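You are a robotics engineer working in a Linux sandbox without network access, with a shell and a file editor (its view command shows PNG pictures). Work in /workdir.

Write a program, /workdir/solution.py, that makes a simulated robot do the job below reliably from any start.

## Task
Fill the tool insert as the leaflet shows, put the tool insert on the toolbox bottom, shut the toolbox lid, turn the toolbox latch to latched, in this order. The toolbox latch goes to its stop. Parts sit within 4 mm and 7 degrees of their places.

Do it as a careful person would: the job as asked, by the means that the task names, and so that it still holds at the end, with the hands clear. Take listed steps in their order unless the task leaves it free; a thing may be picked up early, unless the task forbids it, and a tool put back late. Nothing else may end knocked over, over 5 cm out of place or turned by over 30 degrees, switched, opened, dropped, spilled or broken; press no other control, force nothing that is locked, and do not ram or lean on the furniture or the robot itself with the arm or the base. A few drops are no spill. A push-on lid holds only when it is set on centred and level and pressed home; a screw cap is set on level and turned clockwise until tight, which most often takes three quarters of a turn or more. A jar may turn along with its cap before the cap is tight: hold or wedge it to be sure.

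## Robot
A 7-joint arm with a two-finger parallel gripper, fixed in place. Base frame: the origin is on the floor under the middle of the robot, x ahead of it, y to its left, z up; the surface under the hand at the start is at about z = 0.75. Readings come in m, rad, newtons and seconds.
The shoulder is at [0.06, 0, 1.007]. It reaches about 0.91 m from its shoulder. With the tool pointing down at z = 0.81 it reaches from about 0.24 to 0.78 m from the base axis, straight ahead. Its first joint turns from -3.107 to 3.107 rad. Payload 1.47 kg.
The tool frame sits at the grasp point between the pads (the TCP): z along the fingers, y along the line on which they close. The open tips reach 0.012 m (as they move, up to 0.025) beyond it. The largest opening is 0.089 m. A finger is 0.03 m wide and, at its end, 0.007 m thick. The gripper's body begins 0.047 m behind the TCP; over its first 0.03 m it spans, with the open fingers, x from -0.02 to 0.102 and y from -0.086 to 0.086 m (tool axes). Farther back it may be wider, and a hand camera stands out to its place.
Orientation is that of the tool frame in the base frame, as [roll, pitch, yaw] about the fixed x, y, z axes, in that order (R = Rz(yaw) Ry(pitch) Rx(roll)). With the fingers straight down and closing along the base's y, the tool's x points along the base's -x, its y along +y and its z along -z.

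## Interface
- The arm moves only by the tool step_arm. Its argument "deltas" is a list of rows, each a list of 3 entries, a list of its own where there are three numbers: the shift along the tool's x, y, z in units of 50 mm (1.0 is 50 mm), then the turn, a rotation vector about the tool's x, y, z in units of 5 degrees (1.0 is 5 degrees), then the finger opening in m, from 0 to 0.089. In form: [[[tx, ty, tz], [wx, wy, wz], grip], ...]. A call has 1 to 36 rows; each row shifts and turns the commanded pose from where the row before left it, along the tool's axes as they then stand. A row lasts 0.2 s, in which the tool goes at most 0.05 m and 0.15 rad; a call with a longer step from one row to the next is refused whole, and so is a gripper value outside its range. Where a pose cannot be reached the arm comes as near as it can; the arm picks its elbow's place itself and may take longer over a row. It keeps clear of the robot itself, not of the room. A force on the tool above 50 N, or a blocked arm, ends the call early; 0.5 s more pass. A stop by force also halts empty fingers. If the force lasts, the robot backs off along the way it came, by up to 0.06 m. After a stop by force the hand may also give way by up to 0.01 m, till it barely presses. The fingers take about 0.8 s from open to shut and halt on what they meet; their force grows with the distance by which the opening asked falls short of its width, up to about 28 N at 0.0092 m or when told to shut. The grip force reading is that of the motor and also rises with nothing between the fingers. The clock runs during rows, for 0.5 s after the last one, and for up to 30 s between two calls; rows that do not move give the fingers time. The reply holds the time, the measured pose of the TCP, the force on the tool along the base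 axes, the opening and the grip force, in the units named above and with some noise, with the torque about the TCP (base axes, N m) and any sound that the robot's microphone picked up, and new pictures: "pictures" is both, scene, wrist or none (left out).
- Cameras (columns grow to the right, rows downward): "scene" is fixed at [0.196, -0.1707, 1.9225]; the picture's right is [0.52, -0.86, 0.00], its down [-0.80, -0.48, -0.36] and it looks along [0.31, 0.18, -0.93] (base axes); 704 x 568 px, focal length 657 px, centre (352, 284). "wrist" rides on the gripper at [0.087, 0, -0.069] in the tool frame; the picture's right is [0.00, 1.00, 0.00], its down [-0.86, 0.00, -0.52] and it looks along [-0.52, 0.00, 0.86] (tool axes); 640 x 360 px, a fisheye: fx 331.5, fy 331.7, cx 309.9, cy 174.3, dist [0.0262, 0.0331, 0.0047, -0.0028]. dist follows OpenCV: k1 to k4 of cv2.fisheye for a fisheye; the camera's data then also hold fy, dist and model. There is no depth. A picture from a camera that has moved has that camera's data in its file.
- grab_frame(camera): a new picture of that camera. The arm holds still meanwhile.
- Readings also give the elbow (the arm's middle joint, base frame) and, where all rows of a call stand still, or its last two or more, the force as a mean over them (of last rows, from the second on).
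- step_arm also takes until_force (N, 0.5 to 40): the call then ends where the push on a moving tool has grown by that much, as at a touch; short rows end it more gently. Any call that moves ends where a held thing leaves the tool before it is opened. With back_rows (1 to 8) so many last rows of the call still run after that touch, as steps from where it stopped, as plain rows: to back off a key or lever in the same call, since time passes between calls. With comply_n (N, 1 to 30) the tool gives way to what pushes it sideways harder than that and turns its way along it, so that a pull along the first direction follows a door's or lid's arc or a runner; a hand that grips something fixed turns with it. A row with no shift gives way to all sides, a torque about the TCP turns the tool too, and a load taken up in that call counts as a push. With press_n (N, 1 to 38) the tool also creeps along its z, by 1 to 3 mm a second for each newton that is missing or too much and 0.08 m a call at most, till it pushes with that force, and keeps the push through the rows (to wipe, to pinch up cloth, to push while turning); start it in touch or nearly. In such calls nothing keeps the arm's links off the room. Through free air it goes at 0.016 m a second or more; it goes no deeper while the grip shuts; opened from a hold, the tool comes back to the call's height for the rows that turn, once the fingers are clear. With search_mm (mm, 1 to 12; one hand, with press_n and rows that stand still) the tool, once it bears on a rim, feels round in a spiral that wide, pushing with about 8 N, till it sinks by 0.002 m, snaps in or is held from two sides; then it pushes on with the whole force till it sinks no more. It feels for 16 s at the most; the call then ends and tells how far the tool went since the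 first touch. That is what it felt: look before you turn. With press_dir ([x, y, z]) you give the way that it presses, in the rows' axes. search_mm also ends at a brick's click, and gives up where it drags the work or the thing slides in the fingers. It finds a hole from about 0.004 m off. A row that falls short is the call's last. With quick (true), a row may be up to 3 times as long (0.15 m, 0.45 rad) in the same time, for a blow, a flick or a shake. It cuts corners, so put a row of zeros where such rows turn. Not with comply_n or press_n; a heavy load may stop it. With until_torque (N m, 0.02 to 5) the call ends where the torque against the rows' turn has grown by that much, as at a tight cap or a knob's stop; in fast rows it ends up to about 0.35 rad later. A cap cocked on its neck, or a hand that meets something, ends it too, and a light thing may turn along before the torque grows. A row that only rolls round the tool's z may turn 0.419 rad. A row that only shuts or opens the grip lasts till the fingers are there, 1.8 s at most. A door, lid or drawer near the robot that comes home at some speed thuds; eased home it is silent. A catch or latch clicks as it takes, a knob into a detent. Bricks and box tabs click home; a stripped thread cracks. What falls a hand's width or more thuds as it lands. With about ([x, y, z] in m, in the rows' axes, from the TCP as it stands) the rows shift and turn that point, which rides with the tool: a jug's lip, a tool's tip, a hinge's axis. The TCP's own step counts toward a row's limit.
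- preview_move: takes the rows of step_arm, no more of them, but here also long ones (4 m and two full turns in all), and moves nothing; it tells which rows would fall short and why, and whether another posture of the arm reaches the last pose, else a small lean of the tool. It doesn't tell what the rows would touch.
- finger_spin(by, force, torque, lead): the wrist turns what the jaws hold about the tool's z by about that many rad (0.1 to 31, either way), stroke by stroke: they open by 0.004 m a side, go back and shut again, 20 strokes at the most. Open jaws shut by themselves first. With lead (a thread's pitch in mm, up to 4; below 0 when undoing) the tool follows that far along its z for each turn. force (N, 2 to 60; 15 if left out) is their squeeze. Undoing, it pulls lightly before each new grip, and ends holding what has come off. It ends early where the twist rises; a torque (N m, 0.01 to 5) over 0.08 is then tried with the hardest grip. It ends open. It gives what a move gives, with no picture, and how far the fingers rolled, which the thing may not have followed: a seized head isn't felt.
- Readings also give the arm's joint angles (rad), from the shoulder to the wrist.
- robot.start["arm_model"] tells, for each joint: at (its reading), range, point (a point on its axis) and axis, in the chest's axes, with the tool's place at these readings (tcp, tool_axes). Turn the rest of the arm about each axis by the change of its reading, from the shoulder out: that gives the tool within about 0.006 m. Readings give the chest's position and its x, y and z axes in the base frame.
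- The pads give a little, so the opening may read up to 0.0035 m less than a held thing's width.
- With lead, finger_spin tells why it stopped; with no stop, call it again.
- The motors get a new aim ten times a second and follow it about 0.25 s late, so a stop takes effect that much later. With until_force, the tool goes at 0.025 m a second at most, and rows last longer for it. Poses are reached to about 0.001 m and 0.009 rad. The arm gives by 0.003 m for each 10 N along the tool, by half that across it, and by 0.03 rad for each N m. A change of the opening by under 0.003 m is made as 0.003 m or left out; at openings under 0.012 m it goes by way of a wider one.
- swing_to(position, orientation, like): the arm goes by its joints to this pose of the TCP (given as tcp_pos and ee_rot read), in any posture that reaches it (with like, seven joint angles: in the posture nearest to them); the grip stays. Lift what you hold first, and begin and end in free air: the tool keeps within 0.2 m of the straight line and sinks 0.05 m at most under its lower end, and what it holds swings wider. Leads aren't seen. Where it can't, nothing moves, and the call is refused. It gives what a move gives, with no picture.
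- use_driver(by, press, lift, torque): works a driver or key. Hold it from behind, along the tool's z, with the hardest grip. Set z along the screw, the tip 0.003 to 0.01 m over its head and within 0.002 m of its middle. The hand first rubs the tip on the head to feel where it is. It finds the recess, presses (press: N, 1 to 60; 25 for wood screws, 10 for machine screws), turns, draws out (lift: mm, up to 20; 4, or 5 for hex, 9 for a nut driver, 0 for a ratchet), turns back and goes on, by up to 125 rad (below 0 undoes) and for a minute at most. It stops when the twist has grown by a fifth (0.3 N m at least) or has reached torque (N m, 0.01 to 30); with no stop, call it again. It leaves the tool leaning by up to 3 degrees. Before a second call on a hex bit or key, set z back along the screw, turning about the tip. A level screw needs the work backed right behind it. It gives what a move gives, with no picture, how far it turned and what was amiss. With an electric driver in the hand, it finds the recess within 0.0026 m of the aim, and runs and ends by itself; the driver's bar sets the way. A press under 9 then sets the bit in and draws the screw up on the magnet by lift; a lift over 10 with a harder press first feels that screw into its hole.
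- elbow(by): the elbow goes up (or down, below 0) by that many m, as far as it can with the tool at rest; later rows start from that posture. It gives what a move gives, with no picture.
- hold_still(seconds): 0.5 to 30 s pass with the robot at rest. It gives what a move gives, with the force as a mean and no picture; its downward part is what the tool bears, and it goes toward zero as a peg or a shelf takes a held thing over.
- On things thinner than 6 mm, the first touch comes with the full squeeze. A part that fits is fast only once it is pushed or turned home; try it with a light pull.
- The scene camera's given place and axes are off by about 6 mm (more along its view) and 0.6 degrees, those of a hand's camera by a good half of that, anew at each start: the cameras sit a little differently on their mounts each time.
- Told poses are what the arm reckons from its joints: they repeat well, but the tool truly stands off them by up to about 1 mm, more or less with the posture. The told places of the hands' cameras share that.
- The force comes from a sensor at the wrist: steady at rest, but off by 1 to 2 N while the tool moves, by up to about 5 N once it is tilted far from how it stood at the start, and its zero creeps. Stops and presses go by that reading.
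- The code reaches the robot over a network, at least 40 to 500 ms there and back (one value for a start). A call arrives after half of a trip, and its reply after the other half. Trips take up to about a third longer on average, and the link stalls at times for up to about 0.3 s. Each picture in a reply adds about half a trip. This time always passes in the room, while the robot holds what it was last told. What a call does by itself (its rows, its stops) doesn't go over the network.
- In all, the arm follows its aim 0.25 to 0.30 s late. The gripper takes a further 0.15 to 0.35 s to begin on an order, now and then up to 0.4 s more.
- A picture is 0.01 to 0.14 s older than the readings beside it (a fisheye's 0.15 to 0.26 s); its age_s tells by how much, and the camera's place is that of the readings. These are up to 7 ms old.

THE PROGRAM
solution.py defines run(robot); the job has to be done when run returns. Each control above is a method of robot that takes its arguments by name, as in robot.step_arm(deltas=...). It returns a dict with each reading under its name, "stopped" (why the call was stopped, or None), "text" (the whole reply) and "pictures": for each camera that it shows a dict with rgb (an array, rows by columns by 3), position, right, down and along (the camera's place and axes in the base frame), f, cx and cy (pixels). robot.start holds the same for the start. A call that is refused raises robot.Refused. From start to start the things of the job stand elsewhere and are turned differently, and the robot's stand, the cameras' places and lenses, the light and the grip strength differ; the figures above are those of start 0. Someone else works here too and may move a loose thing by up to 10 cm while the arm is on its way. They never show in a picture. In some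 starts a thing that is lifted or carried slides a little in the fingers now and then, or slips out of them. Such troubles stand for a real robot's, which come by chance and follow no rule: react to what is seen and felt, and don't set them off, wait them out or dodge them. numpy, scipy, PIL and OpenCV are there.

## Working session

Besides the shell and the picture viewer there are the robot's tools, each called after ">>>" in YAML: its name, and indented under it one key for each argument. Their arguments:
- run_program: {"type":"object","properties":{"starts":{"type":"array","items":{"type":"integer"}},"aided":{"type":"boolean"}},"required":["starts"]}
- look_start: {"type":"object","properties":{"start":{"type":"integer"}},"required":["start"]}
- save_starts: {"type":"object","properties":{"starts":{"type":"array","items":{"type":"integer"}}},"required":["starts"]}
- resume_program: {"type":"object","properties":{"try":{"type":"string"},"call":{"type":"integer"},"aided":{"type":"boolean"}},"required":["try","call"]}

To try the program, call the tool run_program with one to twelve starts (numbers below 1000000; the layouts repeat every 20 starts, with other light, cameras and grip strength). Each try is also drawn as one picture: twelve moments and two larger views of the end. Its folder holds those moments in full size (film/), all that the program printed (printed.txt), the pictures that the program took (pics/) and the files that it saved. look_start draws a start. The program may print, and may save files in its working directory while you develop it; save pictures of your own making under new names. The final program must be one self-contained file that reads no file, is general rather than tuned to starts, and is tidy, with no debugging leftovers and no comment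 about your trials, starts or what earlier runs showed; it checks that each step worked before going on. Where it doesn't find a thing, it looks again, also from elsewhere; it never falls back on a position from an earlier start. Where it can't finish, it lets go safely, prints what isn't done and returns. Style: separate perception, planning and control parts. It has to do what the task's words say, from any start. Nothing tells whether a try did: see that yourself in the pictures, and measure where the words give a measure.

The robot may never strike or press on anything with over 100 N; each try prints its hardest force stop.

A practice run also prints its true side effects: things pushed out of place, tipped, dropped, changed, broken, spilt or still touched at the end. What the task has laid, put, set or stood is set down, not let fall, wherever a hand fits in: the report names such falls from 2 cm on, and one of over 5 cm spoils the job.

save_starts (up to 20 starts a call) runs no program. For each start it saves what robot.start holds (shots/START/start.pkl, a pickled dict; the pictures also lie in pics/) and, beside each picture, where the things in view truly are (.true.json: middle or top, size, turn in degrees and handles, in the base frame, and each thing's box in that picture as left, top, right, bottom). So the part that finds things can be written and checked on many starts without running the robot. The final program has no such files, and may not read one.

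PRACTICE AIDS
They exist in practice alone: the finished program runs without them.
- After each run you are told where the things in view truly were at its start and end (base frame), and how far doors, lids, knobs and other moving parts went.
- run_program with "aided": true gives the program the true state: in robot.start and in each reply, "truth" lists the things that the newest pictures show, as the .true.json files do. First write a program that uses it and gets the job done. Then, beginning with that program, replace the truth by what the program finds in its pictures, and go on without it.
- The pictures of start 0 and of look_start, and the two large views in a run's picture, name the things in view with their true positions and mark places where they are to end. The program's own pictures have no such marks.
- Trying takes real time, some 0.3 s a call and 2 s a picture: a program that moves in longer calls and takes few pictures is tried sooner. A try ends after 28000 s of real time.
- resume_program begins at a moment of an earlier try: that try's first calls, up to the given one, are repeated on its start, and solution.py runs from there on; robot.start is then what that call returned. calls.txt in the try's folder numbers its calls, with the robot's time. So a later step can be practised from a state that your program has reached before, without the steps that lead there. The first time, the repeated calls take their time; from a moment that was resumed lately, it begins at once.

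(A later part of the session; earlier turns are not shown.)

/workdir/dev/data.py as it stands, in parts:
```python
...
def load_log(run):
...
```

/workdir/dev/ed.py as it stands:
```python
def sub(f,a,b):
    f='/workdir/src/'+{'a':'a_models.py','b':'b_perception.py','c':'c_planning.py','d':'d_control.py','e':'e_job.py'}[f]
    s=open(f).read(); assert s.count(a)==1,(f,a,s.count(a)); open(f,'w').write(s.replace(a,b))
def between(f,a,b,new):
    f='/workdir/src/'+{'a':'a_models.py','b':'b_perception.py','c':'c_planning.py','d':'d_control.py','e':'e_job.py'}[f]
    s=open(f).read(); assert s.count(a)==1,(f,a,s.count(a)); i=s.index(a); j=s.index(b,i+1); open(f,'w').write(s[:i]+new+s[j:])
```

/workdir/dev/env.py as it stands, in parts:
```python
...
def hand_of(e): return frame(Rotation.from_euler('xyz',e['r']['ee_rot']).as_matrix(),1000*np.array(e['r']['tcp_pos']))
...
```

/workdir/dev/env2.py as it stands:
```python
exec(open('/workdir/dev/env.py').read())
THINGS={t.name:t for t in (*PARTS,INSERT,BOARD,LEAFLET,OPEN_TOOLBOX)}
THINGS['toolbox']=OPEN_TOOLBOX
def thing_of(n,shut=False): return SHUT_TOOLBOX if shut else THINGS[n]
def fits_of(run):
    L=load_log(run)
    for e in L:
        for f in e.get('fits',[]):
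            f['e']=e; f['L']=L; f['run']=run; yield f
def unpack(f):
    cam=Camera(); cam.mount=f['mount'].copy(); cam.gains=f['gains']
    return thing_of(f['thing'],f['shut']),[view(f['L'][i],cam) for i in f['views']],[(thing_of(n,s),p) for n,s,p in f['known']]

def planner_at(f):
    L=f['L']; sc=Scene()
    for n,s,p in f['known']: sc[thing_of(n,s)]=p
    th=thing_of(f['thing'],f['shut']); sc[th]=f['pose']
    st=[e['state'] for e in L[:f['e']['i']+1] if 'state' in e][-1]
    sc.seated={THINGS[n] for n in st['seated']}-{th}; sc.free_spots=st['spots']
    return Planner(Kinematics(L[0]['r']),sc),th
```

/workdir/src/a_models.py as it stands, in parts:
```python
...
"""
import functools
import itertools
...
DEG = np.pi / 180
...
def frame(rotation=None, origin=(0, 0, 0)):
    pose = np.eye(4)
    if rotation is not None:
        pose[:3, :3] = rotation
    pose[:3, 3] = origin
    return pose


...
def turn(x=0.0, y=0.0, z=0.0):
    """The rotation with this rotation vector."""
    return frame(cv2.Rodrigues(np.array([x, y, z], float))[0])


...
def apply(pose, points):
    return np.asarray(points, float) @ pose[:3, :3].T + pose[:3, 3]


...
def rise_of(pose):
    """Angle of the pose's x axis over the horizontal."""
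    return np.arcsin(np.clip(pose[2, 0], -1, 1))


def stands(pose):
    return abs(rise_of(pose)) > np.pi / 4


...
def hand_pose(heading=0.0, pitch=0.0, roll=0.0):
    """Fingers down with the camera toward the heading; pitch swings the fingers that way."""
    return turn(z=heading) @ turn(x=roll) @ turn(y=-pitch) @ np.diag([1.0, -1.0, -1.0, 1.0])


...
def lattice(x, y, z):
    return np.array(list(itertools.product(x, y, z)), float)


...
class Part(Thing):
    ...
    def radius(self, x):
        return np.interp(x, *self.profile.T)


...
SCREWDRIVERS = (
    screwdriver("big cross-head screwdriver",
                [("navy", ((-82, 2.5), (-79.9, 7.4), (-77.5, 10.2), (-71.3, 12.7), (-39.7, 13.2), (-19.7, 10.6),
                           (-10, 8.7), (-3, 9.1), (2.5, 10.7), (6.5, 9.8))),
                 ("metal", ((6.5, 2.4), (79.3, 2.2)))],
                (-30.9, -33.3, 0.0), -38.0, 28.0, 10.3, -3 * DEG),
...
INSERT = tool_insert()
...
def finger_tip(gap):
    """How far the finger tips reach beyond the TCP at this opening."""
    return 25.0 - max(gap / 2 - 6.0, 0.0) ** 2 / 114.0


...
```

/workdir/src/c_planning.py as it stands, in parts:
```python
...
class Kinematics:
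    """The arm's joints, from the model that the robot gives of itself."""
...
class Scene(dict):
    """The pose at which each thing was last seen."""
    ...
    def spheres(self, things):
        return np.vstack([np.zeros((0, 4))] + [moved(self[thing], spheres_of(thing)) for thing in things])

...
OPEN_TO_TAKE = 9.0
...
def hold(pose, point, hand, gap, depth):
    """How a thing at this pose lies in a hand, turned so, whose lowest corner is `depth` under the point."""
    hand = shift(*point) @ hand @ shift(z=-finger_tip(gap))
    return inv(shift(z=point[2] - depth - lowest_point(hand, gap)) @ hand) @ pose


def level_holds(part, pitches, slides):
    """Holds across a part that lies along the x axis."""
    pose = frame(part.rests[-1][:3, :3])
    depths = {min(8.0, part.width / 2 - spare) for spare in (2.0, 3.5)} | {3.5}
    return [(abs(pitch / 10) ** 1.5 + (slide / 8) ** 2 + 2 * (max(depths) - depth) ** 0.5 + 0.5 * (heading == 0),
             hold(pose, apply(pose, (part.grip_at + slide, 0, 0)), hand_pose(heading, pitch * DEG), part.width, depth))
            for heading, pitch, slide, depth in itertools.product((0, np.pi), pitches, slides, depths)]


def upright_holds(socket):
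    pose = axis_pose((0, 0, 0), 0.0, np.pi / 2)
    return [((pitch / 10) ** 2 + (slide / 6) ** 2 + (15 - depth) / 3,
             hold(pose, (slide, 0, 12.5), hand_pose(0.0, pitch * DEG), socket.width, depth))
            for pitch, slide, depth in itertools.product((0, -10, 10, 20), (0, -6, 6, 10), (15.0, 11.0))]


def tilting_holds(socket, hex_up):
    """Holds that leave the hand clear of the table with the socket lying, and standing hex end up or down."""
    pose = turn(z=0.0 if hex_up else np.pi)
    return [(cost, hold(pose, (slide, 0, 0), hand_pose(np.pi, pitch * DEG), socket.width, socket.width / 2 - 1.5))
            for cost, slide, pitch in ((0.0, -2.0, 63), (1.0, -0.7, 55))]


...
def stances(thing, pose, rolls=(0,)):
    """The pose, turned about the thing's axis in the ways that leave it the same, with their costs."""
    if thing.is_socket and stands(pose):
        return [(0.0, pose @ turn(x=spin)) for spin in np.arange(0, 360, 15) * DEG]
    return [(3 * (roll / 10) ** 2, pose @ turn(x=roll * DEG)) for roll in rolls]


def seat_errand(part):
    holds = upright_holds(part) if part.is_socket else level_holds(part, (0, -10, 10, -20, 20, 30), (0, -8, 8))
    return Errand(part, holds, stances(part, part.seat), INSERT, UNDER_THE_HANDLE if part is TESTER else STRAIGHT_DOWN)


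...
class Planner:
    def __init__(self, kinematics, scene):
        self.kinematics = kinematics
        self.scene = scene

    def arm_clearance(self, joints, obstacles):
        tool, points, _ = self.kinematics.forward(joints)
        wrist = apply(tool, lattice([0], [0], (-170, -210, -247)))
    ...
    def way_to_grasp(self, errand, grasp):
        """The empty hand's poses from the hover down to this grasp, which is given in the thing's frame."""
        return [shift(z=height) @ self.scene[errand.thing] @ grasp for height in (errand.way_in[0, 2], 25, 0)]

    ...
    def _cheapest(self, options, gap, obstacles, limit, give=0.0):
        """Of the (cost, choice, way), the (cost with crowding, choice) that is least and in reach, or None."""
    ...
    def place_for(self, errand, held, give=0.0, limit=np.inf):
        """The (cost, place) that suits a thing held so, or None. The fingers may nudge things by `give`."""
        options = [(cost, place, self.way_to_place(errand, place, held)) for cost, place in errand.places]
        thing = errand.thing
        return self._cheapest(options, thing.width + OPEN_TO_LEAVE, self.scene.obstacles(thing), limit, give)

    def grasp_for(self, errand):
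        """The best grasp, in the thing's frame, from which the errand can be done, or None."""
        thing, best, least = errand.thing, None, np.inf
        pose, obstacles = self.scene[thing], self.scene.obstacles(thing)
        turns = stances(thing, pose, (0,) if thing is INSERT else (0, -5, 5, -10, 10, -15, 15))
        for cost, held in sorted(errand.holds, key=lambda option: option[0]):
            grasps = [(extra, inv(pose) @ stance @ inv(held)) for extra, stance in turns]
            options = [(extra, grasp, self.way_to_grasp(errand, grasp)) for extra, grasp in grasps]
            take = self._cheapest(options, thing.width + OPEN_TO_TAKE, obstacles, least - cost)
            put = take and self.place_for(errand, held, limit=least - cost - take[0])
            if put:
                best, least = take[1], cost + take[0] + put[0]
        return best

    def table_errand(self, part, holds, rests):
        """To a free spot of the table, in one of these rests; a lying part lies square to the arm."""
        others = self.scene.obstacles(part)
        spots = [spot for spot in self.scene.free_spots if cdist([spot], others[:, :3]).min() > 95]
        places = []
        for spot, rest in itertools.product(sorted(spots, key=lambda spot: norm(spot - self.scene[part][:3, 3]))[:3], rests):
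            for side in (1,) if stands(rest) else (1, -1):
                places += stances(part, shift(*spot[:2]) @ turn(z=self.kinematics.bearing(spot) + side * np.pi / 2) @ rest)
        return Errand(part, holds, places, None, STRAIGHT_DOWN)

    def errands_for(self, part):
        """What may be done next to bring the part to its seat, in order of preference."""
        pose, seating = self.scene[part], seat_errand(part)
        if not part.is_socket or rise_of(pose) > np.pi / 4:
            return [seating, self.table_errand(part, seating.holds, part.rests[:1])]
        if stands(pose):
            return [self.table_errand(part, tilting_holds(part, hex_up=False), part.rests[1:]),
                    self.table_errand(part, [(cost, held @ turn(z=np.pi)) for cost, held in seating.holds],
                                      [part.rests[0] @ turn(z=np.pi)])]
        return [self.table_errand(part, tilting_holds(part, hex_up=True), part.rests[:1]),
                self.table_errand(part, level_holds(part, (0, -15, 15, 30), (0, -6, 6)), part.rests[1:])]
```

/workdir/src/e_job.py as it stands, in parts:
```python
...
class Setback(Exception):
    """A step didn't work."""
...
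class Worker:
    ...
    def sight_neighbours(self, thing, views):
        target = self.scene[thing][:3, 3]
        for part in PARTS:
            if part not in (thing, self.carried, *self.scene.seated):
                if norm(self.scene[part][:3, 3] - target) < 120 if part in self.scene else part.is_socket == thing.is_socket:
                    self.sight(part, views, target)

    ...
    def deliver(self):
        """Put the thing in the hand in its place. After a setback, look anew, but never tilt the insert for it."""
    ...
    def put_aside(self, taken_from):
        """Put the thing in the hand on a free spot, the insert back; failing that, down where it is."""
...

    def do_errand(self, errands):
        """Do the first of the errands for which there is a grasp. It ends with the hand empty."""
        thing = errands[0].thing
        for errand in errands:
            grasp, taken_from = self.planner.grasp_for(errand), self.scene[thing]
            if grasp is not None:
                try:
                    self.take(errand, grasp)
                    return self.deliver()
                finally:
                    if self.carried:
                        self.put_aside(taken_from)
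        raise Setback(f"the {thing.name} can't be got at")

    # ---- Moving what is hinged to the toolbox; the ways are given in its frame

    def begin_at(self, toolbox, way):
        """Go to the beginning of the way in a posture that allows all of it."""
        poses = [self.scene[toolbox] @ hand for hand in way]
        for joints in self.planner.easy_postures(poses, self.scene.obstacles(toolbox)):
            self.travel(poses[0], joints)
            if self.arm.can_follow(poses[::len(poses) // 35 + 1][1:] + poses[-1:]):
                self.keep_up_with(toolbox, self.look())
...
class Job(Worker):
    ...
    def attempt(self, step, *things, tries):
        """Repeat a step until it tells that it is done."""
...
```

```bash
cd /workdir; cat > dev/tr.py <<'E'
exec(open('/workdir/dev/env2.py').read())
# tr.py RUN from to word : calls with the truth of a thing in the hand's frame
L=load_log(sys.argv[1])
for e in L[int(sys.argv[2]):int(sys.argv[3])+1]:
    r=e['r']
    if 'tcp_pos' not in r: continue
    H=hand_of(e); t=[t for t in r.get('truth',[]) if sys.argv[4] in t['name'] and 'centre' in t]
    print(e['i'],e['call'][:5],'t%.0f'%r['t'],H[:3,3].round(1),'p%.0f'%(np.arctan2(H[2,0],-H[2,2])/DEG),'F',r['wrist_force'],'g%.1f'%(1000*r['finger_gap']),'G',r['grasp_force'],'STOP' if r['stopped'] else '',r.get('heard') or '',*[(np.round(1000*np.array(x['centre'])),apply(inv(H),1000*np.array(x['centre'])).round(1),x['tilt']) for x in t[:1]])
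E
python dev/tr.py 020_start67 38 85 'big cross' | sed 's/array//g'
```

```text
38 step_ t103 [533.8 -10.4 846.9] p15 F [0.3, -0.1, 0.1] g88.9 G 0.1   (([ 515., -226.,  760.]), ([186.3,   8. , 140.1]), 3)
39 swing t106 [519.5 -22.7 847. ] p15 F [0.3, -0.3, 0.4] g88.9 G 0.1   (([ 515., -226.,  760.]), ([-16.9, 203.1,  85.9]), 3)
40 step_ t108 [519.5 -22.6 846.9] p15 F [0.1, -0.1, 0.2] g88.9 G 0.0   (([ 515., -226.,  760.]), ([-16.9, 203.2,  85.8]), 3)
41 swing t110 [519.5 -23.6 869.8] p15 F [0.2, -0.3, 0.1] g88.9 G 0.0   (([ 515., -226.,  760.]), ([-22.8, 202.2, 107.9]), 3)
42 swing t113 [532.3 -37.  870.1] p15 F [0.2, 0.0, 0.0] g88.9 G 0.1   (([ 515., -226.,  760.]), ([-211.7,   -7. ,   57.2]), 3)
43 swing t115 [532.7 -37.2 846.4] p15 F [0.1, 0.2, 0.7] g88.9 G 0.1   (([ 515., -226.,  760.]), ([-205.4,   -7.1,   34.4]), 3)
44 step_ t116 [532.6 -37.1 846.5] p15 F [0.2, 0.2, 0.6] g88.9 G 0.0   (([ 515., -226.,  760.]), ([-205.5,   -7. ,   34.5]), 3)
45 swing t131 [717.4  -7.3 862. ] p15 F [0.1, -0.4, 0.4] g88.9 G 0.0   (([ 515., -226.,  760.]), ([-291.8, -115.2,   27.9]), 3)
46 step_ t133 [717.2  -7.  862.1] p15 F [0.0, -0.6, 0.3] g88.9 G 0.0   (([ 515., -226.,  760.]), ([-291.8, -115.5,   27.8]), 3)
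47 swing t137 [730.8 -29.2 858.5] p-5 F [0.4, -0.3, 0.4] g88.9 G 0.0   (([ 515., -226.,  760.]), ([120. , 269.9,  88. ]), 3)
48 step_ t139 [730.9 -29.  858.6] p-5 F [0.4, -0.3, 0.4] g88.9 G 0.0   (([ 515., -226.,  760.]), ([120.2, 270.1,  88.1]), 3)
49 swing t159 [ 518.6 -227.3  854.7] p5 F [0.0, -0.3, 0.5] g88.9 G 0.1   (([ 515., -226.,  760.]), ([-12.1,  -2.1,  94. ]), 3)
50 step_ t161 [ 518.8 -227.   854.4] p5 F [0.1, -0.3, 0.6] g88.9 G 0.0   (([ 515., -226.,  760.]), ([-12.1,  -1.9,  93.7]), 3)
51 swing t166 [ 512.2 -228.   854.9] p5 F [0.2, -0.2, 0.3] g88.9 G 0.0   (([ 515., -226.,  760.]), ([-11.3,   1.4,  94.3]), 3)
52 step_ t168 [ 512.1 -227.9  854.8] p5 F [0.0, 0.0, 0.1] g88.9 G 0.0   (([ 515., -226.,  760.]), ([-11.3,   1.3,  94.2]), 3)
53 step_ t171 [ 512.1 -227.9  854.8] p5 F [-0.1, -0.1, 0.0] g36.7 G 0.1   (([ 515., -226.,  760.]), ([-11.3,   1.3,  94.2]), 3)
54 swing t178 [ 510.2 -206.2  852.2] p20 F [-0.4, -0.1, 0.2] g36.7 G 0.0   (([ 515., -226.,  760.]), ([-50.7,   1.1,  79.7]), 3)
55 step_ t180 [ 510.1 -206.3  852.2] p20 F [-0.5, -0.1, 0.3] g36.7 G 0.0   (([ 515., -226.,  760.]), ([-50.6,   1.3,  79.7]), 3)
56 step_ t183 [ 509.9 -206.3  807.2] p20 F [-0.2, -0.2, 0.4] g36.7 G 0.0   (([ 515., -226.,  760.]), ([-35.3,   1.4,  37.3]), 3)
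57 step_ t185 [ 510.  -206.4  807.5] p20 F [-0.2, -0.1, 0.4] g36.7 G 0.1   (([ 515., -226.,  760.]), ([-35.2,   1.3,  37.7]), 3)
58 step_ t190 [ 509.9 -205.9  782.1] p20 F [-0.2, -0.4, 0.3] g36.7 G 0.0   (([ 515., -226.,  760.]), ([-27. ,   1.3,  13.7]), 3)
59 step_ t192 [ 510.2 -206.6  783.8] p20 F [-0.4, -0.4, 2.9] g23.4 G 26.9   (([ 514., -226.,  760.]), ([-26.7,   0.1,  15.6]), 3)
60 step_ t194 [ 510.3 -206.6  783.8] p20 F [-0.3, -0.3, 3.0] g23.4 G 27.2   (([ 514., -226.,  760.]), ([-26.7,   0. ,  15.6]), 3)
61 step_ t196 [ 509.8 -205.9  807. ] p20 F [-0.1, -0.2, -0.2] g0.0 G 21.9 STOP  (([ 513., -222.,  760.]), ([-31.5,   0.2,  38.6]), 3)
62 step_ t198 [ 509.8 -205.9  807. ] p20 F [-0.1, -0.2, -0.1] g8.0 G 0.0   (([ 513., -222.,  760.]), ([-31.5,   0.2,  38.6]), 3)
63 step_ t202 [ 510.1 -206.8  869.7] p20 F [-0.3, -0.3, 0.1] g8.0 G 0.0   (([ 513., -222.,  760.]), ([-52.1,   0.2,  97.8]), 3)
64 swing t205 [ 516.6 -226.5  854.2] p5 F [-0.1, -0.4, 0.5] g8.0 G 0.0   (([ 513., -222.,  760.]), ([-10.9,  -5.4,  93.6]), 3)
65 step_ t207 [ 516.6 -226.5  854.1] p5 F [-0.1, -0.4, 0.4] g8.0 G 0.0   (([ 513., -222.,  760.]), ([-10.9,  -5.4,  93.5]), 3)
66 swing t212 [ 510.  -227.2  854.3] p5 F [0.0, -0.3, 0.3] g8.0 G 0.0   (([ 513., -222.,  760.]), ([-12.5,   4.4,  93.6]), 3)
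67 step_ t214 [ 510.  -227.1  854.3] p5 F [0.0, -0.4, 0.2] g8.0 G 0.1   (([ 513., -222.,  760.]), ([-12.5,   4.1,  93.6]), 3)
68 step_ t217 [ 510.  -227.1  854.3] p5 F [0.0, -0.4, 0.2] g36.7 G 0.2   (([ 513., -222.,  760.]), ([-12.4,   4.1,  93.6]), 3)
69 swing t224 [ 508.4 -201.1  851.8] p20 F [-0.1, -0.1, 0.3] g36.7 G 0.1   (([ 513., -222.,  760.]), ([-51.6,   0.4,  78.9]), 3)
70 step_ t226 [ 508.4 -201.2  851.9] p20 F [-0.3, -0.1, 0.4] g36.7 G 0.1   (([ 513., -222.,  760.]), ([-51.6,   0.6,  79. ]), 3)
71 step_ t229 [ 508.3 -201.3  807.2] p20 F [-0.2, -0.4, 0.2] g36.7 G 0.1   (([ 513., -222.,  760.]), ([-36.1,   0.7,  37. ]), 3)
72 step_ t231 [ 508.2 -201.3  807.3] p20 F [-0.3, -0.5, 0.3] g36.7 G 0.0   (([ 513., -222.,  760.]), ([-36.2,   0.8,  37.1]), 3)
73 step_ t236 [ 508.6 -201.6  782. ] p20 F [-0.3, -0.1, 0.4] g36.7 G 0.0   (([ 513., -222.,  760.]), ([-27.2,   0.5,  13.5]), 3)
74 step_ t238 [ 508.8 -202.1  783.4] p20 F [-0.5, -0.4, 3.4] g23.4 G 26.8   (([ 513., -222.,  760.]), ([-27.1,   0.4,  15. ]), 3)
75 step_ t240 [ 508.9 -202.   783.5] p20 F [-0.5, -0.4, 3.4] g23.4 G 26.6   (([ 513., -222.,  760.]), ([-27.2,   0.3,  15. ]), 3)
76 step_ t242 [ 508.4 -201.6  806.1] p20 F [-0.2, -0.3, 0.6] g0.0 G 22.2 STOP  (([ 510., -217.,  760.]), ([-30.3,  -1.4,  38. ]), 3)
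77 step_ t244 [ 508.3 -201.8  806. ] p20 F [-0.2, -0.3, 0.4] g8.0 G 0.0   (([ 510., -217.,  760.]), ([-30.1,  -1.3,  37.9]), 3)
78 step_ t248 [ 508.1 -200.9  868.6] p20 F [-0.2, -0.4, 0.3] g8.0 G 0.0   (([ 510., -217.,  760.]), ([-52.5,  -1.4,  96.4]), 3)
79 swing t251 [ 514.8 -221.8  854.2] p5 F [-0.4, -0.2, 0.1] g8.0 G 0.1   (([ 510., -217.,  760.]), ([-12. ,  -5.6,  93.5]), 3)
80 step_ t252 [ 514.7 -221.9  854.2] p5 F [-0.3, -0.4, 0.2] g8.0 G 0.1   (([ 510., -217.,  760.]), ([-11.8,  -5.7,  93.5]), 3)
81 swing t258 [ 508.9 -222.7  854.5] p5 F [-0.2, -0.2, 0.4] g8.0 G 0.0   (([ 510., -217.,  760.]), ([-10.3,   5.5,  94. ]), 3)
82 step_ t259 [ 508.7 -223.   854.4] p5 F [-0.2, -0.2, 0.4] g8.0 G 0.0   (([ 510., -217.,  760.]), ([-10.6,   5.7,  93.8]), 3)
83 step_ t263 [ 508.7 -223.   854.4] p5 F [-0.2, -0.4, 0.5] g36.7 G 0.0   (([ 510., -217.,  760.]), ([-10.6,   5.7,  93.8]), 3)
84 swing t269 [ 505.8 -196.5  852.1] p20 F [0.1, -0.3, 0.5] g36.7 G 0.0   (([ 510., -217.,  760.]), ([-51.3,   1. ,  79.3]), 3)
85 step_ t271 [ 505.8 -196.4  852. ] p20 F [-0.1, -0.4, 0.6] g36.7 G 0.1   (([ 510., -217.,  760.]), ([-51.4,   0.9,  79.2]), 3)
```

```bash
cd /workdir; cat > dev/g1.py <<'E'
exec(open('/workdir/dev/env2.py').read())
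import collections
R=collections.defaultdict(list)
for run in sys.argv[1:]:
    run=os.path.basename(run.rstrip('/'))
    L=load_log(run)
    for e in L:
        for f in e.get('fits',[])[:1]:
            if f['who']=='track_in_hand' and e['tag'].startswith('take'):
                th=thing_of(f['thing']); H=hand_of(e); H0=hand_of(L[e['i']-2]); p=np.arctan2(H[2,0],-H[2,2])/DEG
                nxt=L[e['i']+1]['r']; held=inv(H)@f['guess']
                k=[x for x in L[e['i']:e['i']+9] if 'finger_gap' in x['r']]
                lost=[x['i']-e['i'] for x in k if x['r']['finger_gap']*1000<0.45*th.width]
                R[th.name[:10],int(round(p/5)*5),int(np.sign(held[0,0])) if not stands(f['guess']) else 0].append((1000*e['r']['finger_gap'],e['r']['wrist_force'][2],H0[2,3],bool(lost),run[4:]))
for k in sorted(R):
    a=np.array([r[:4] for r in R[k]],float); print(k,len(a),'gap %.1f..%.1f'%(a[:,0].min(),a[:,0].max()),'Fz %.1f..%.1f'%(a[:,1].min(),a[:,1].max()),'z %.1f..%.1f'%(a[:,2].min(),a[:,2].max()),'lost',dict(collections.Counter(r[4][5:] for r in R[k] if r[3])))
E
python dev/g1.py runs/019_* runs/020_*
```

```text
('big cross-', -10, -1) 12 gap 27.1..27.7 Fz -0.8..0.8 z 779.9..782.7 lost {}
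('big cross-', 10, 1) 8 gap 27.5..27.8 Fz -0.1..1.0 z 781.2..781.8 lost {}
('big cross-', 20, -1) 11 gap 23.4..24.4 Fz 2.4..3.7 z 782.0..782.5 lost {'67': 10}
('green sock', -10, 0) 9 gap 14.0..14.4 Fz -0.7..0.9 z 794.9..796.7 lost {}
('green sock', 0, 0) 11 gap 14.0..14.5 Fz -0.4..0.9 z 792.4..793.4 lost {}
('green sock', 10, 0) 1 gap 14.0..14.0 Fz 0.1..0.1 z 797.1..797.1 lost {}
('mains test', -10, -1) 19 gap 14.3..15.4 Fz -0.8..3.2 z 778.1..780.6 lost {}
('mains test', -10, 1) 1 gap 14.0..14.0 Fz 2.3..2.3 z 777.9..777.9 lost {}
('mains test', 10, -1) 1 gap 14.4..14.4 Fz 2.1..2.1 z 779.9..779.9 lost {}
('mains test', 20, -1) 1 gap 15.2..15.2 Fz 0.3..0.3 z 801.9..801.9 lost {}
('pink socke', 0, 0) 21 gap 17.0..18.1 Fz -1.0..1.3 z 784.9..794.2 lost {}
('pink socke', 15, -1) 1 gap 17.0..17.0 Fz -0.2..-0.2 z 783.8..783.8 lost {}
('pink socke', 65, -1) 1 gap 17.8..17.8 Fz -0.5..-0.5 z 775.9..775.9 lost {}
('purple soc', -5, -1) 1 gap 16.3..16.3 Fz 0.4..0.4 z 780.9..780.9 lost {}
('purple soc', 0, 0) 21 gap 16.3..16.9 Fz -0.7..1.8 z 783.9..794.6 lost {'65': 1, '75': 1}
('purple soc', 65, -1) 1 gap 16.8..16.8 Fz 0.1..0.1 z 777.3..777.3 lost {}
('red socket', -15, -1) 1 gap 11.2..11.2 Fz -0.2..-0.2 z 781.5..781.5 lost {}
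('red socket', -10, 0) 9 gap 11.0..12.0 Fz -1.4..0.9 z 795.3..797.3 lost {}
('red socket', 0, 0) 11 gap 11.1..12.1 Fz -0.4..1.0 z 783.8..793.8 lost {'64': 1}
('red socket', 10, 0) 2 gap 11.2..12.0 Fz 0.4..1.4 z 796.6..796.7 lost {}
('red socket', 65, -1) 1 gap 11.2..11.2 Fz -0.3..-0.3 z 777.5..777.5 lost {}
('slim cross', -10, -1) 1 gap 11.8..11.8 Fz 0.0..0.0 z 780.9..780.9 lost {}
('slim cross', 0, -1) 16 gap 11.2..12.2 Fz -0.6..3.0 z 777.8..780.3 lost {}
('slim cross', 0, 1) 1 gap 12.0..12.0 Fz -0.1..-0.1 z 777.1..777.1 lost {}
('slim cross', 10, -1) 2 gap 11.0..11.1 Fz 1.1..1.6 z 780.7..781.1 lost {}
('slim cross', 20, -1) 1 gap 11.2..11.2 Fz 1.6..1.6 z 781.4..781.4 lost {}
('slim flat ', -20, -1) 4 gap 12.0..12.0 Fz 0.0..0.7 z 779.1..781.0 lost {}
('slim flat ', -10, -1) 2 gap 10.7..11.2 Fz 1.8..3.1 z 777.9..778.4 lost {}
('slim flat ', 0, 1) 1 gap 11.8..11.8 Fz 0.2..0.2 z 775.7..775.7 lost {}
('slim flat ', 10, 1) 4 gap 11.1..11.3 Fz 1.7..2.6 z 778.8..779.6 lost {}
('slim flat ', 20, 1) 3 gap 11.8..12.1 Fz -0.4..0.3 z 780.3..780.7 lost {}
('slim flat ', 30, -1) 7 gap 11.9..12.2 Fz -0.5..0.5 z 780.2..781.5 lost {}
('tool inser', -10, 1) 3 gap 12.0..12.0 Fz -0.3..1.2 z 820.3..820.7 lost {}
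('tool inser', 0, -1) 4 gap 11.8..12.2 Fz -0.7..1.1 z 817.1..817.8 lost {}
('tool inser', 0, 1) 12 gap 11.8..12.2 Fz -1.1..1.0 z 816.9..817.9 lost {}
('tool inser', 10, 1) 1 gap 12.0..12.0 Fz -0.3..-0.3 z 821.7..821.7 lost {}
('white sock', 0, 0) 21 gap 15.1..16.1 Fz -1.2..1.8 z 783.7..798.2 lost {'65': 1, '64': 1}
('white sock', 65, -1) 1 gap 15.7..15.7 Fz -0.2..-0.2 z 786.3..786.3 lost {}
('yellow soc', -10, 0) 11 gap 11.5..12.6 Fz -0.6..1.4 z 786.5..795.9 lost {}
('yellow soc', 0, 0) 11 gap 11.5..12.6 Fz -0.1..1.2 z 792.3..796.8 lost {}
('yellow soc', 10, 0) 1 gap 11.5..11.5 Fz -0.1..-0.1 z 797.3..797.3 lost {}
```

```bash
cd /workdir; python dev/see.py 020_start67 55 60 track_i,keep_up big; grep -v '^   #' runs/020_start75/p.txt | grep -n -A22 'SETBACK the purple socket slipped'
```

```text
55 keep_up True est [-51.5  -0.3  79.1] rise -3 true [-50.6   1.3  79.7] tilt 3 yaw -79.0 gap 36.7
57 keep_up True est [-36.6  -0.1  36.9] rise -3 true [-35.2   1.3  37.7] tilt 3 yaw -79.0 gap 36.7
60 track_i True est [-28.1  -0.6  14.8] rise -3 true [-26.7   0.   15.6] tilt 3 yaw -79.0 gap 23.4
192:!! SETBACK the purple socket slipped out of the fingers @248
193-== back_off  @248 
194-== seat purple socket @250 
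195-== find purple socket @250 
196-  fit locate purple soc FAIL [43 40] c0.51 s0.2 [ 0.3  0.6 -2.   0.   0.   0. ]
197-  detect purple soc [79 82] c0.83 s1.0 [533.8 -63.5 766. ] 121/0 3.6s
198-  fit locate purple soc ok [68 75] c0.76 s1.0 [-0.4  0.4  0.  -0.1 -2.2 -0.1]
199-  detect purple soc [76 61] c0.87 s0.3 [532.6 -62.  764.2] -58/-6 4.2s
200-  fit locate white sock ok [92 91] c0.29 s0.5 [0.5 0.3 1.3 0.  0.  0. ]
201-  hex purple -58/-6 0.06
202-  fit keep_up tool inser ok [83] c0.94 s0.0 [-0.5 -0.1 -0.   0.   0.   0.1]
203-!! SETBACK the purple socket can't be got at @258
204-== back_off  @258 
205-== seat purple socket @260 
206-== find purple socket @260 
207-  fit locate purple soc ok [69 58] c0.73 s0.2 [ 0.9  0.4 -0.5  0.1 -2.3 -0.8]
208-  detect purple soc [67 65] c0.73 s0.2 [532.3 -62.6 763.6] -58/-3 4.2s
209-  fit locate white sock ok [87 76] c0.18 s0.5 [-0.1  0.   0.7  0.   0.   0. ]
210-  detect white sock NONE 2.0s
211-  hex purple -58/-3 -0.03
212-  hex purple 121/3 0.14
213-  fit keep_up tool inser ok [86] c0.50 s0.0 [ 0.9  0.1 -0.  -0.  -0.  -0.1]
214-!! SETBACK the purple socket can't be got at @266
```

View /workdir/v/a.png

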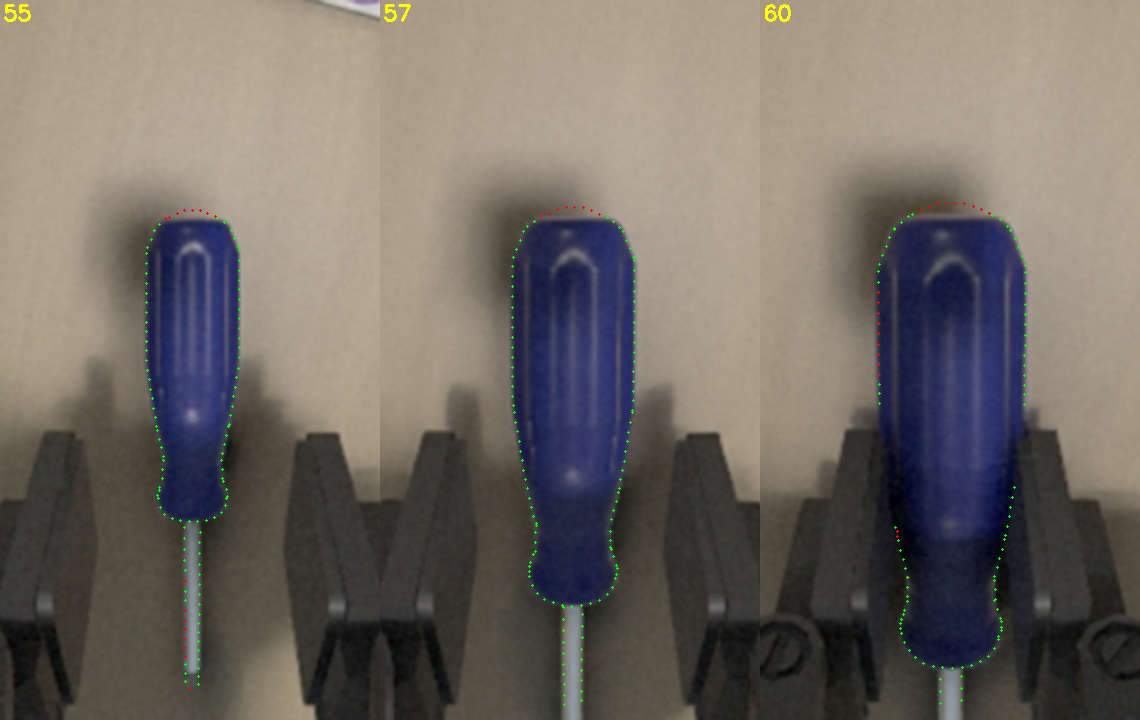

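```bash
cd /workdir; python dev/tr.py 020_start75 238 250 'purple' | sed 's/array//g'; python dev/see.py 020_start75 250 256 locate purple >/dev/null; for s in 64; do grep -v '^   #' runs/020_start$s/p.txt | grep -B1 'SETBACK'; done; python - <<'E'
exec(open('/workdir/dev/env2.py').read())
import glob
for run in sorted(glob.glob('/workdir/runs/01[3-9]_*')+glob.glob('/workdir/runs/020_*')):
    run=os.path.basename(run)
    if run.endswith('start67'): continue
    try: txt=open(f'/workdir/runs/{run}/p.txt').read()
    except Exception: continue
    import re
    hits=re.findall(r'SETBACK the (.*) slipped out of the fingers @(\d+)',txt)
    if not hits: continue
    L=load_log(run)
    for name,i in hits:
        i=int(i); e=L[i]; H=hand_of(e); key=name.split()[0] if 'socket' in name else name[:9]
        T=[[t for t in x['r'].get('truth',[]) if key in t['name'] and 'centre' in t] for x in L[i:i+6]]
        t=[x for x in T if x]
        print(run,name[:12],i,e['tag'][:5],e['call'],'hand',H[:3,3].round(0),'prev',hand_of(L[i-1])[:3,3].round(0),'lands',t and (np.round(1000*np.array(t[-1][0]['centre'])),t[-1][0]['tilt']))
E
```

```text
238 step_ t672 [702.   55.6 818.4] p0 F [-0.4, -0.6, 0.3] g25.5 G 0.1   (([698.,  51., 771.]), ([ 6.1,  0.6, 47.4]), 0)
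239 step_ t673 [702.   55.6 818.5] p-0 F [-0.2, -0.8, 0.3] g25.5 G 0.1   (([698.,  51., 771.]), ([ 6.2,  0.6, 47.5]), 0)
240 step_ t678 [701.7  55.9 792.3] p0 F [-0.2, -0.5, 0.3] g25.5 G 0.0   (([698.,  51., 771.]), ([ 6.1,  0.2, 21.3]), 0)
241 step_ t680 [701.8  55.9 792.4] p0 F [-0.1, -0.6, 0.7] g16.9 G 28.1   (([699.,  50., 771.]), ([ 6.4, -1.1, 21.4]), 0)
242 step_ t682 [701.8  55.9 792.4] p0 F [-0.1, -0.4, 0.6] g16.9 G 28.3   (([699.,  50., 771.]), ([ 6.4, -1.1, 21.4]), 0)
243 step_ t686 [702.   55.9 862.6] p-0 F [-0.4, -0.5, -0.1] g16.9 G 27.9   (([698.,  50., 842.]), ([ 7.2, -0.1, 20.6]), 0)
244 swing t687 [702.   54.9 869.6] p0 F [-0.4, -0.7, 0.2] g16.9 G 28.2   (([699.,  49., 849.]), ([ 6.6, -1. , 20.6]), 0)
245 swing t693 [544.7 -82.8 869.7] p-0 F [-0.1, -0.5, 0.1] g16.9 G 27.6   (([541., -79., 849.]), ([ 5.4, -0.1, 20.7]), 0)
246 swing t694 [544.7 -83.4 857.6] p-0 F [-0.5, -0.6, 0.2] g16.9 G 27.5   (([541., -80., 837.]), ([ 5.1, -0.4, 20.6]), 0)
247 step_ t696 [544.5 -82.7 857.2] p-0 F [-0.2, -0.7, 0.1] g16.9 G 27.8   (([541., -79., 836.]), ([ 5.2,  0. , 21.2]), 0)
248 step_ t698 [544.5 -82.8 839.3] p-0 F [-0.2, -0.7, 0.6] g0.0 G 22.8 STOP  (([532., -63., 762.]), ([23.2,  4.6, 77.2]), 90)
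249 step_ t700 [544.5 -82.7 839.2] p-0 F [-0.4, -0.6, 0.6] g8.1 G 0.1   (([532., -63., 762.]), ([23.2,  4.4, 77.1]), 90)
250 step_ t703 [544.4 -82.8 865.2] p-0 F [-0.3, -0.7, 0.3] g8.1 G 0.1   (([532., -63., 762.]), ([ 23.3,   4.6, 103.1]), 90)
== put  @189 red socket
!! SETBACK the red socket slipped out of the fingers @190
--
== put  @330 white socket
!! SETBACK the white socket slipped out of the fingers @331
016_start44 purple socke 273 put  swing_to hand [ 431. -416.  910.] prev [ 473. -324.  911.] lands (array([ 432., -448.,  758.]), 89)
016_start44 purple socke 338 put  swing_to hand [ 322. -476.  855.] prev [ 240. -503.  854.] lands (array([ 331., -492.,  758.]), 90)
016_start46 red socket 204 take  step_arm hand [701.  15. 836.] prev [701.  16. 797.] lands (array([699.,   6., 771.]), 0)
016_start48 yellow socke 151 take  step_arm hand [661.  13. 830.] prev [661.  12. 797.] lands (array([671.,  14., 771.]), 0)
019_start65 purple socke 258 put  swing_to hand [628.  47. 863.] prev [700.  57. 862.] lands (array([660.,  52., 771.]), 0)
019_start65 white socket 318 put  swing_to hand [633.  -3. 866.] prev [650. -42. 870.] lands (array([640., -47., 767.]), 90)
020_start64 red socket 190 put  swing_to hand [ 510. -439.  864.] prev [ 599. -446.  864.] lands (array([ 499., -424.,  756.]), 90)
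020_start64 white socket 331 put  swing_to hand [ 533. -463.  865.] prev [ 558. -465.  862.] lands (array([ 532., -469.,  771.]), 0)
020_start75 purple socke 248 put  step_arm hand [544. -83. 839.] prev [544. -83. 857.] lands (array([532., -63., 762.]), 90)
```

View /workdir/v/a.png

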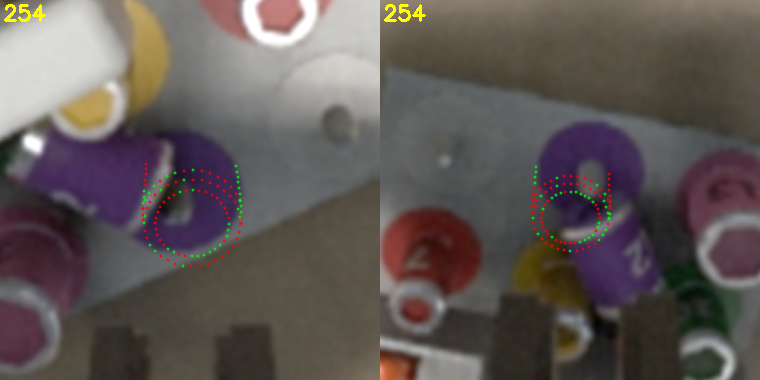

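```bash
cd /workdir; cat > /tmp/b1.py <<'E'
exec(open('/workdir/dev/env2.py').read())
def bite(part,held,m):
    along=np.arange(*part.profile[[0,-1],0]); thick=along[part.radius(along)>part.profile[:,1].max()-0.4]
    x,_,z=apply(held,lattice(thick,[0],[0])).T
    return int(np.sum((np.abs(x)<14)&(z<finger_tip(part.width)-m)))
def depthof(part,held):
    along=np.arange(*part.profile[[0,-1],0]); thick=along[part.radius(along)>part.profile[:,1].max()-0.4]
    x,_,z=apply(held,lattice(thick,[0],[0])).T; k=np.abs(x)<14
    return (finger_tip(part.width)-z[k]).max() if k.any() else -9
import collections
R=collections.defaultdict(list)
for run in sys.argv[1:]:
    run=os.path.basename(run.rstrip('/')); L=load_log(run)
    for e in L:
        for f in e.get('fits',[])[:1]:
            if f['who']=='track_in_hand' and e['tag'].startswith('take'):
                th=thing_of(f['thing'])
                if th not in SCREWDRIVERS: continue
                H=hand_of(L[e['i']-2]); held=inv(H)@f['guess']; p=np.arctan2(H[2,0],-H[2,2])/DEG
                R[th.name[:10]].append((round(depthof(th,held),1),bite(th,held,1.5),int(round(p/10)*10*np.sign(held[0,0])),round(1000*e['r']['finger_gap'],1),e['r']['wrist_force'][2]))
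for k in R: print(k,' '.join('%.1f/%d/p%d:%.1f/%.0f'%r for r in sorted(R[k])))
E
python /tmp/b1.py runs/019_* runs/020_*
```

```text
big cross- 0.3/0/p-20:23.4/3 0.3/0/p-20:24.4/2 0.4/0/p-20:23.4/3 0.5/0/p-20:23.4/3 0.7/0/p-20:23.4/3 0.7/0/p-20:23.4/3 0.7/0/p-20:23.4/3 0.8/0/p-20:23.4/3 0.8/0/p-20:23.4/4 0.9/0/p-20:23.4/3 0.9/0/p-20:23.4/4 6.8/16/p10:27.5/-0 7.3/16/p10:27.6/-1 7.3/17/p10:27.6/-0 7.5/16/p10:27.5/1 7.6/16/p10:27.6/0 7.7/16/p10:27.6/0 7.7/16/p10:27.7/1 7.7/16/p10:27.8/0 7.8/17/p10:27.5/-0 7.9/17/p10:27.6/0 7.9/17/p10:27.7/1 7.9/18/p10:27.5/0 7.9/18/p10:27.5/1 8.0/16/p10:27.6/0 8.1/17/p10:27.6/1 8.3/18/p10:27.8/0 8.5/18/p10:27.6/1 8.8/16/p10:27.1/0 9.7/16/p10:27.4/0 9.8/17/p10:27.3/0
slim flat  2.5/2/p-30:12.0/0 2.6/4/p20:12.0/1 2.7/8/p10:11.1/3 2.9/3/p-30:12.1/0 3.0/5/p20:11.8/-0 3.0/9/p10:11.2/3 3.1/10/p10:11.3/2 3.3/6/p20:12.0/0 3.3/6/p20:12.0/0 3.4/6/p20:12.0/0 3.6/7/p20:12.1/-0 3.7/5/p-30:11.9/0 3.7/5/p-30:12.2/0 3.7/13/p10:11.2/2 4.0/6/p-30:12.0/-0 4.0/15/p10:11.2/2 4.2/6/p-30:11.9/-0 4.3/6/p-30:12.0/0 4.5/18/p10:10.7/3 4.6/10/p20:12.0/0 4.7/26/p0:11.8/0
slim cross 1.8/3/p-10:11.1/1 2.2/13/p0:11.5/-0 2.4/7/p-10:11.0/2 2.6/4/p-20:11.2/2 3.8/11/p10:11.8/0 4.1/27/p0:12.0/0 4.4/27/p0:11.9/-0 4.4/27/p0:12.0/-0 4.4/27/p0:12.1/-0 4.5/27/p0:12.0/-0 4.5/27/p0:12.0/0 4.6/26/p0:11.2/2 4.6/28/p0:12.0/0 4.7/26/p0:12.0/1 4.7/27/p0:12.0/-0 4.8/27/p0:12.0/-1 4.8/27/p0:12.2/1 4.9/27/p0:11.5/3 4.9/27/p0:12.0/0 5.0/27/p0:12.0/-0 5.8/27/p0:12.0/-0
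mains test 2.7/4/p-20:15.2/0 3.2/13/p-10:14.4/2 4.3/14/p10:14.4/3 4.3/14/p10:14.8/3 4.4/14/p10:15.2/-0 4.5/15/p10:15.1/0 4.6/15/p10:14.3/3 4.7/16/p10:15.2/-0 5.2/22/p-10:14.0/2 5.3/18/p10:15.2/0 6.0/22/p10:15.1/0 6.1/23/p10:15.1/1 6.2/23/p10:15.1/-1 6.3/22/p10:15.2/0 6.3/23/p10:15.2/0 6.5/23/p10:15.1/1 6.5/23/p10:15.4/0 6.6/22/p10:15.1/-0 6.6/22/p10:15.2/0 6.6/24/p10:15.1/0 6.8/23/p10:15.2/-1 7.0/23/p10:15.0/-0
```

```bash
cd /workdir; cat > /tmp/e3.py <<'E'
exec(open('/workdir/dev/ed.py').read())
between('c','def level_holds(','def upright_holds(','''def bite(part, held):
    """Over how many millimetres the pads reach past the axis where the part is thickest."""
    along = np.arange(*part.profile[[0, -1], 0])
    thick = along[part.radius(along) > part.profile[:, 1].max() - 0.4]
    x, _, z = apply(held, lattice(thick, [0], [0])).T
    return np.count_nonzero((np.abs(x) < 14) & (z < finger_tip(part.width) - 1.5))


def level_holds(part, pitches, slides):
    """Holds across a part that lies along the x axis."""
    pose, holds = frame(part.rests[-1][:3, :3]), []
    depths = {min(8.0, part.width / 2 - spare) for spare in (2.0, 3.5)} | {3.5}
    for heading, pitch, slide, depth in itertools.product((0, np.pi), pitches, slides, depths):
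        held = hold(pose, apply(pose, (part.grip_at + slide, 0, 0)), hand_pose(heading, pitch * DEG), part.width, depth)
        cost = abs(pitch / 10) ** 1.5 + (slide / 8) ** 2 + 2 * (max(depths) - depth) ** 0.5 + 0.5 * (heading == 0)
        if bite(part, held) >= 3:
            holds.append((cost + 8 / bite(part, held), held))
    return holds


''')
sub('c','''(0, -6, 6, 10), (15.0, 11.0))]''','''(0, -6, 6, 10), (15.0, 11.0, 7.0))]''')
sub('c','''[((pitch / 10) ** 2 + (slide / 6) ** 2 + (15 - depth) / 3,''','''[((pitch / 10) ** 2 + (slide / 6) ** 2 + ((15 - depth) / 3.5) ** 2,''')
sub('c','''        self.scene = scene

    def arm_clearance''','''        self.scene = scene
        self.times_chosen = collections.Counter()

    def arm_clearance''')
between('c','    def grasp_for(','    def table_errand(','''    def grasp_for(self, errand):
        """The best grasp, in the thing's frame, from which the errand can be done, or None.

        A hold gets dearer each time it is chosen, so that one that doesn't work isn't repeated for ever.
        """
        thing, best, least = errand.thing, None, np.inf
        pose, obstacles = self.scene[thing], self.scene.obstacles(thing)
        turns = stances(thing, pose, (0,) if thing is INSERT else (0, -5, 5, -10, 10, -15, 15))
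        for cost, held in sorted(errand.holds, key=lambda option: option[0]):
            cost += 0.5 * self.times_chosen[held.tobytes()] ** 2
            grasps = [(extra, inv(pose) @ stance @ inv(held)) for extra, stance in turns]
            options = [(extra, grasp, self.way_to_grasp(errand, grasp)) for extra, grasp in grasps]
            take = self._cheapest(options, thing.width + OPEN_TO_TAKE, obstacles, least - cost)
            put = take and self.place_for(errand, held, limit=least - cost - take[0])
            if put:
                best, chosen, least = take[1], held, cost + take[0] + put[0]
        if best is not None:
            self.times_chosen[chosen.tobytes()] += 1
        return best

''')
s=open('/workdir/src/c_planning.py').read()
s=s[:s.index('    def errands_for(')]+'''    def errand_aside(self, part):
        """To a free spot of the table, as it stands or lies."""
        if not stands(self.scene[part]):
            return self.table_errand(part, level_holds(part, (0, -15, 15, 30), (0, -6, 6, -12, 12)), part.rests[-1:])
        flip = turn(z=np.pi * (rise_of(self.scene[part]) < 0))
        return self.table_errand(part, [(cost, held @ flip) for cost, held in upright_holds(part)], [part.rests[0] @ flip])

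    def errands_for(self, part):
        """What may be done next to bring the part to its seat, in order of preference.

        A socket has to be stood hex end up first. Failing all else, the part or its nearest neighbours are moved aside.
        """
        pose = self.scene[part]
        if not part.is_socket or rise_of(pose) > np.pi / 4:
            yield seat_errand(part)
        elif stands(pose):
            yield self.table_errand(part, tilting_holds(part, hex_up=False), part.rests[1:])
        else:
            yield self.table_errand(part, tilting_holds(part, hex_up=True), part.rests[:1])
        yield self.errand_aside(part)
        rooms = {other: cdist(self.scene.spheres([part])[:, :3], self.scene.spheres([other])[:, :3]).min()
                 for other in PARTS if other in self.scene and other is not part}
        yield from (self.errand_aside(other) for other in sorted(rooms, key=rooms.get) if rooms[other] < 35)

'''
open('/workdir/src/c_planning.py','w').write(s)
sub('a','import functools','import collections\nimport functools')
between('e','    def do_errand(','    # ---- Moving what','''    def do_errand(self, errands):
        """Do the first of the errands for which there is a grasp. It ends with the hand empty."""
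        for errand in errands:
            grasp, taken_from = self.planner.grasp_for(errand), self.scene[errand.thing]
            if grasp is not None:
                try:
                    self.take(errand, grasp)
                    return self.deliver()
                finally:
                    if self.carried:
                        self.put_aside(taken_from)
        raise Setback("the fingers have no room")

''')
sub('e','''        for part in PARTS:
            if part not in self.scene.seated:
                self.attempt(self.seat, part, tries=10)
''','''        for part in PARTS * 2:
            if part not in self.scene.seated:
                self.attempt(self.seat, part, tries=12)
''')
E
python /tmp/e3.py; cat > /tmp/t1.py <<'E'
exec(open('/workdir/dev/env2.py').read())
for run,name,who in (('020_start67','big','locate'),('020_start75','purple','locate')):
    F=[f for f in fits_of(run) if f['who']==who and f['thing'].startswith(name) and f['ok']]
    f=F[0] if name=='big' else F[2]
    pl,th=planner_at(f)
    for k in range(4):
        t0=time.time()
        for er in pl.errands_for(th):
            g=pl.grasp_for(er)
            if g is not None: break
        H=pl.scene[er.thing]@g
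        print(run,er.thing.name,er.carrier and er.carrier.name,'pitch %.0f'%(np.arctan2(H[2,0],-H[2,2])/DEG),'held',inv(g)[:3,3],'bite',bite(er.thing,inv(g)),'%.1fs'%(time.time()-t0))
        if er.thing is not th: pl.scene.pop(er.thing); pl.scene.seated.discard(er.thing)
# each socket with all others seated
for n in (0,2,8):
    L=load_log('020_start'+{0:'72',2:'62',8:'68'}[n]); st=[e['state'] for e in L if e.get('state',{}).get('step')=='stow_insert'][0]
    sc=Scene()
    for nm,s,p in st['known']: sc[thing_of(nm,s)]=p
    sc.free_spots=st['spots']; pl=Planner(Kinematics(L[0]['r']),sc); out=[]
    for th in PARTS:
        p0=sc[th]; er=pl.errand_aside(th); g=pl.grasp_for(er)
        sc[th]=er.places[0][1]; g2=pl.grasp_for(seat_errand(th)); sc[th]=p0
        out.append('%s %d%d'%(th.name[:7],g is not None,g2 is not None))
    print(out)
E
python /tmp/t1.py
```

```text
020_start67 big cross-head screwdriver tool insert pitch 0 held [37.95  0.   22.93] bite 16 0.4s
020_start67 big cross-head screwdriver tool insert pitch 0 held [37.95  0.   22.93] bite 16 0.5s
020_start67 big cross-head screwdriver tool insert pitch 10 held [37.17  0.   32.19] bite 11 0.5s
020_start67 big cross-head screwdriver tool insert pitch 0 held [29.96  0.   22.51] bite 8 0.5s
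020_start75 purple socket tool insert pitch 0 held [ 0.   -0.   22.45] bite 13 0.1s
020_start75 purple socket tool insert pitch 0 held [ 0.   -0.   22.45] bite 13 0.1s
020_start75 purple socket tool insert pitch 0 held [ 6.   -0.   22.45] bite 13 0.1s
020_start75 purple socket tool insert pitch 0 held [-6.   -0.   22.45] bite 13 0.1s
['big cro 11', 'slim fl 11', 'slim cr 11', 'mains t 11', 'green s 11', 'yellow  11', 'red soc 11', 'pink so 11', 'purple  11', 'white s 11']
['big cro 11', 'slim fl 11', 'slim cr 11', 'mains t 11', 'green s 11', 'yellow  11', 'red soc 11', 'pink so 11', 'purple  11', 'white s 11']
['big cro 11', 'slim fl 11', 'slim cr 11', 'mains t 11', 'green s 11', 'yellow  11', 'red soc 11', 'pink so 11', 'purple  11', 'white s 11']
```

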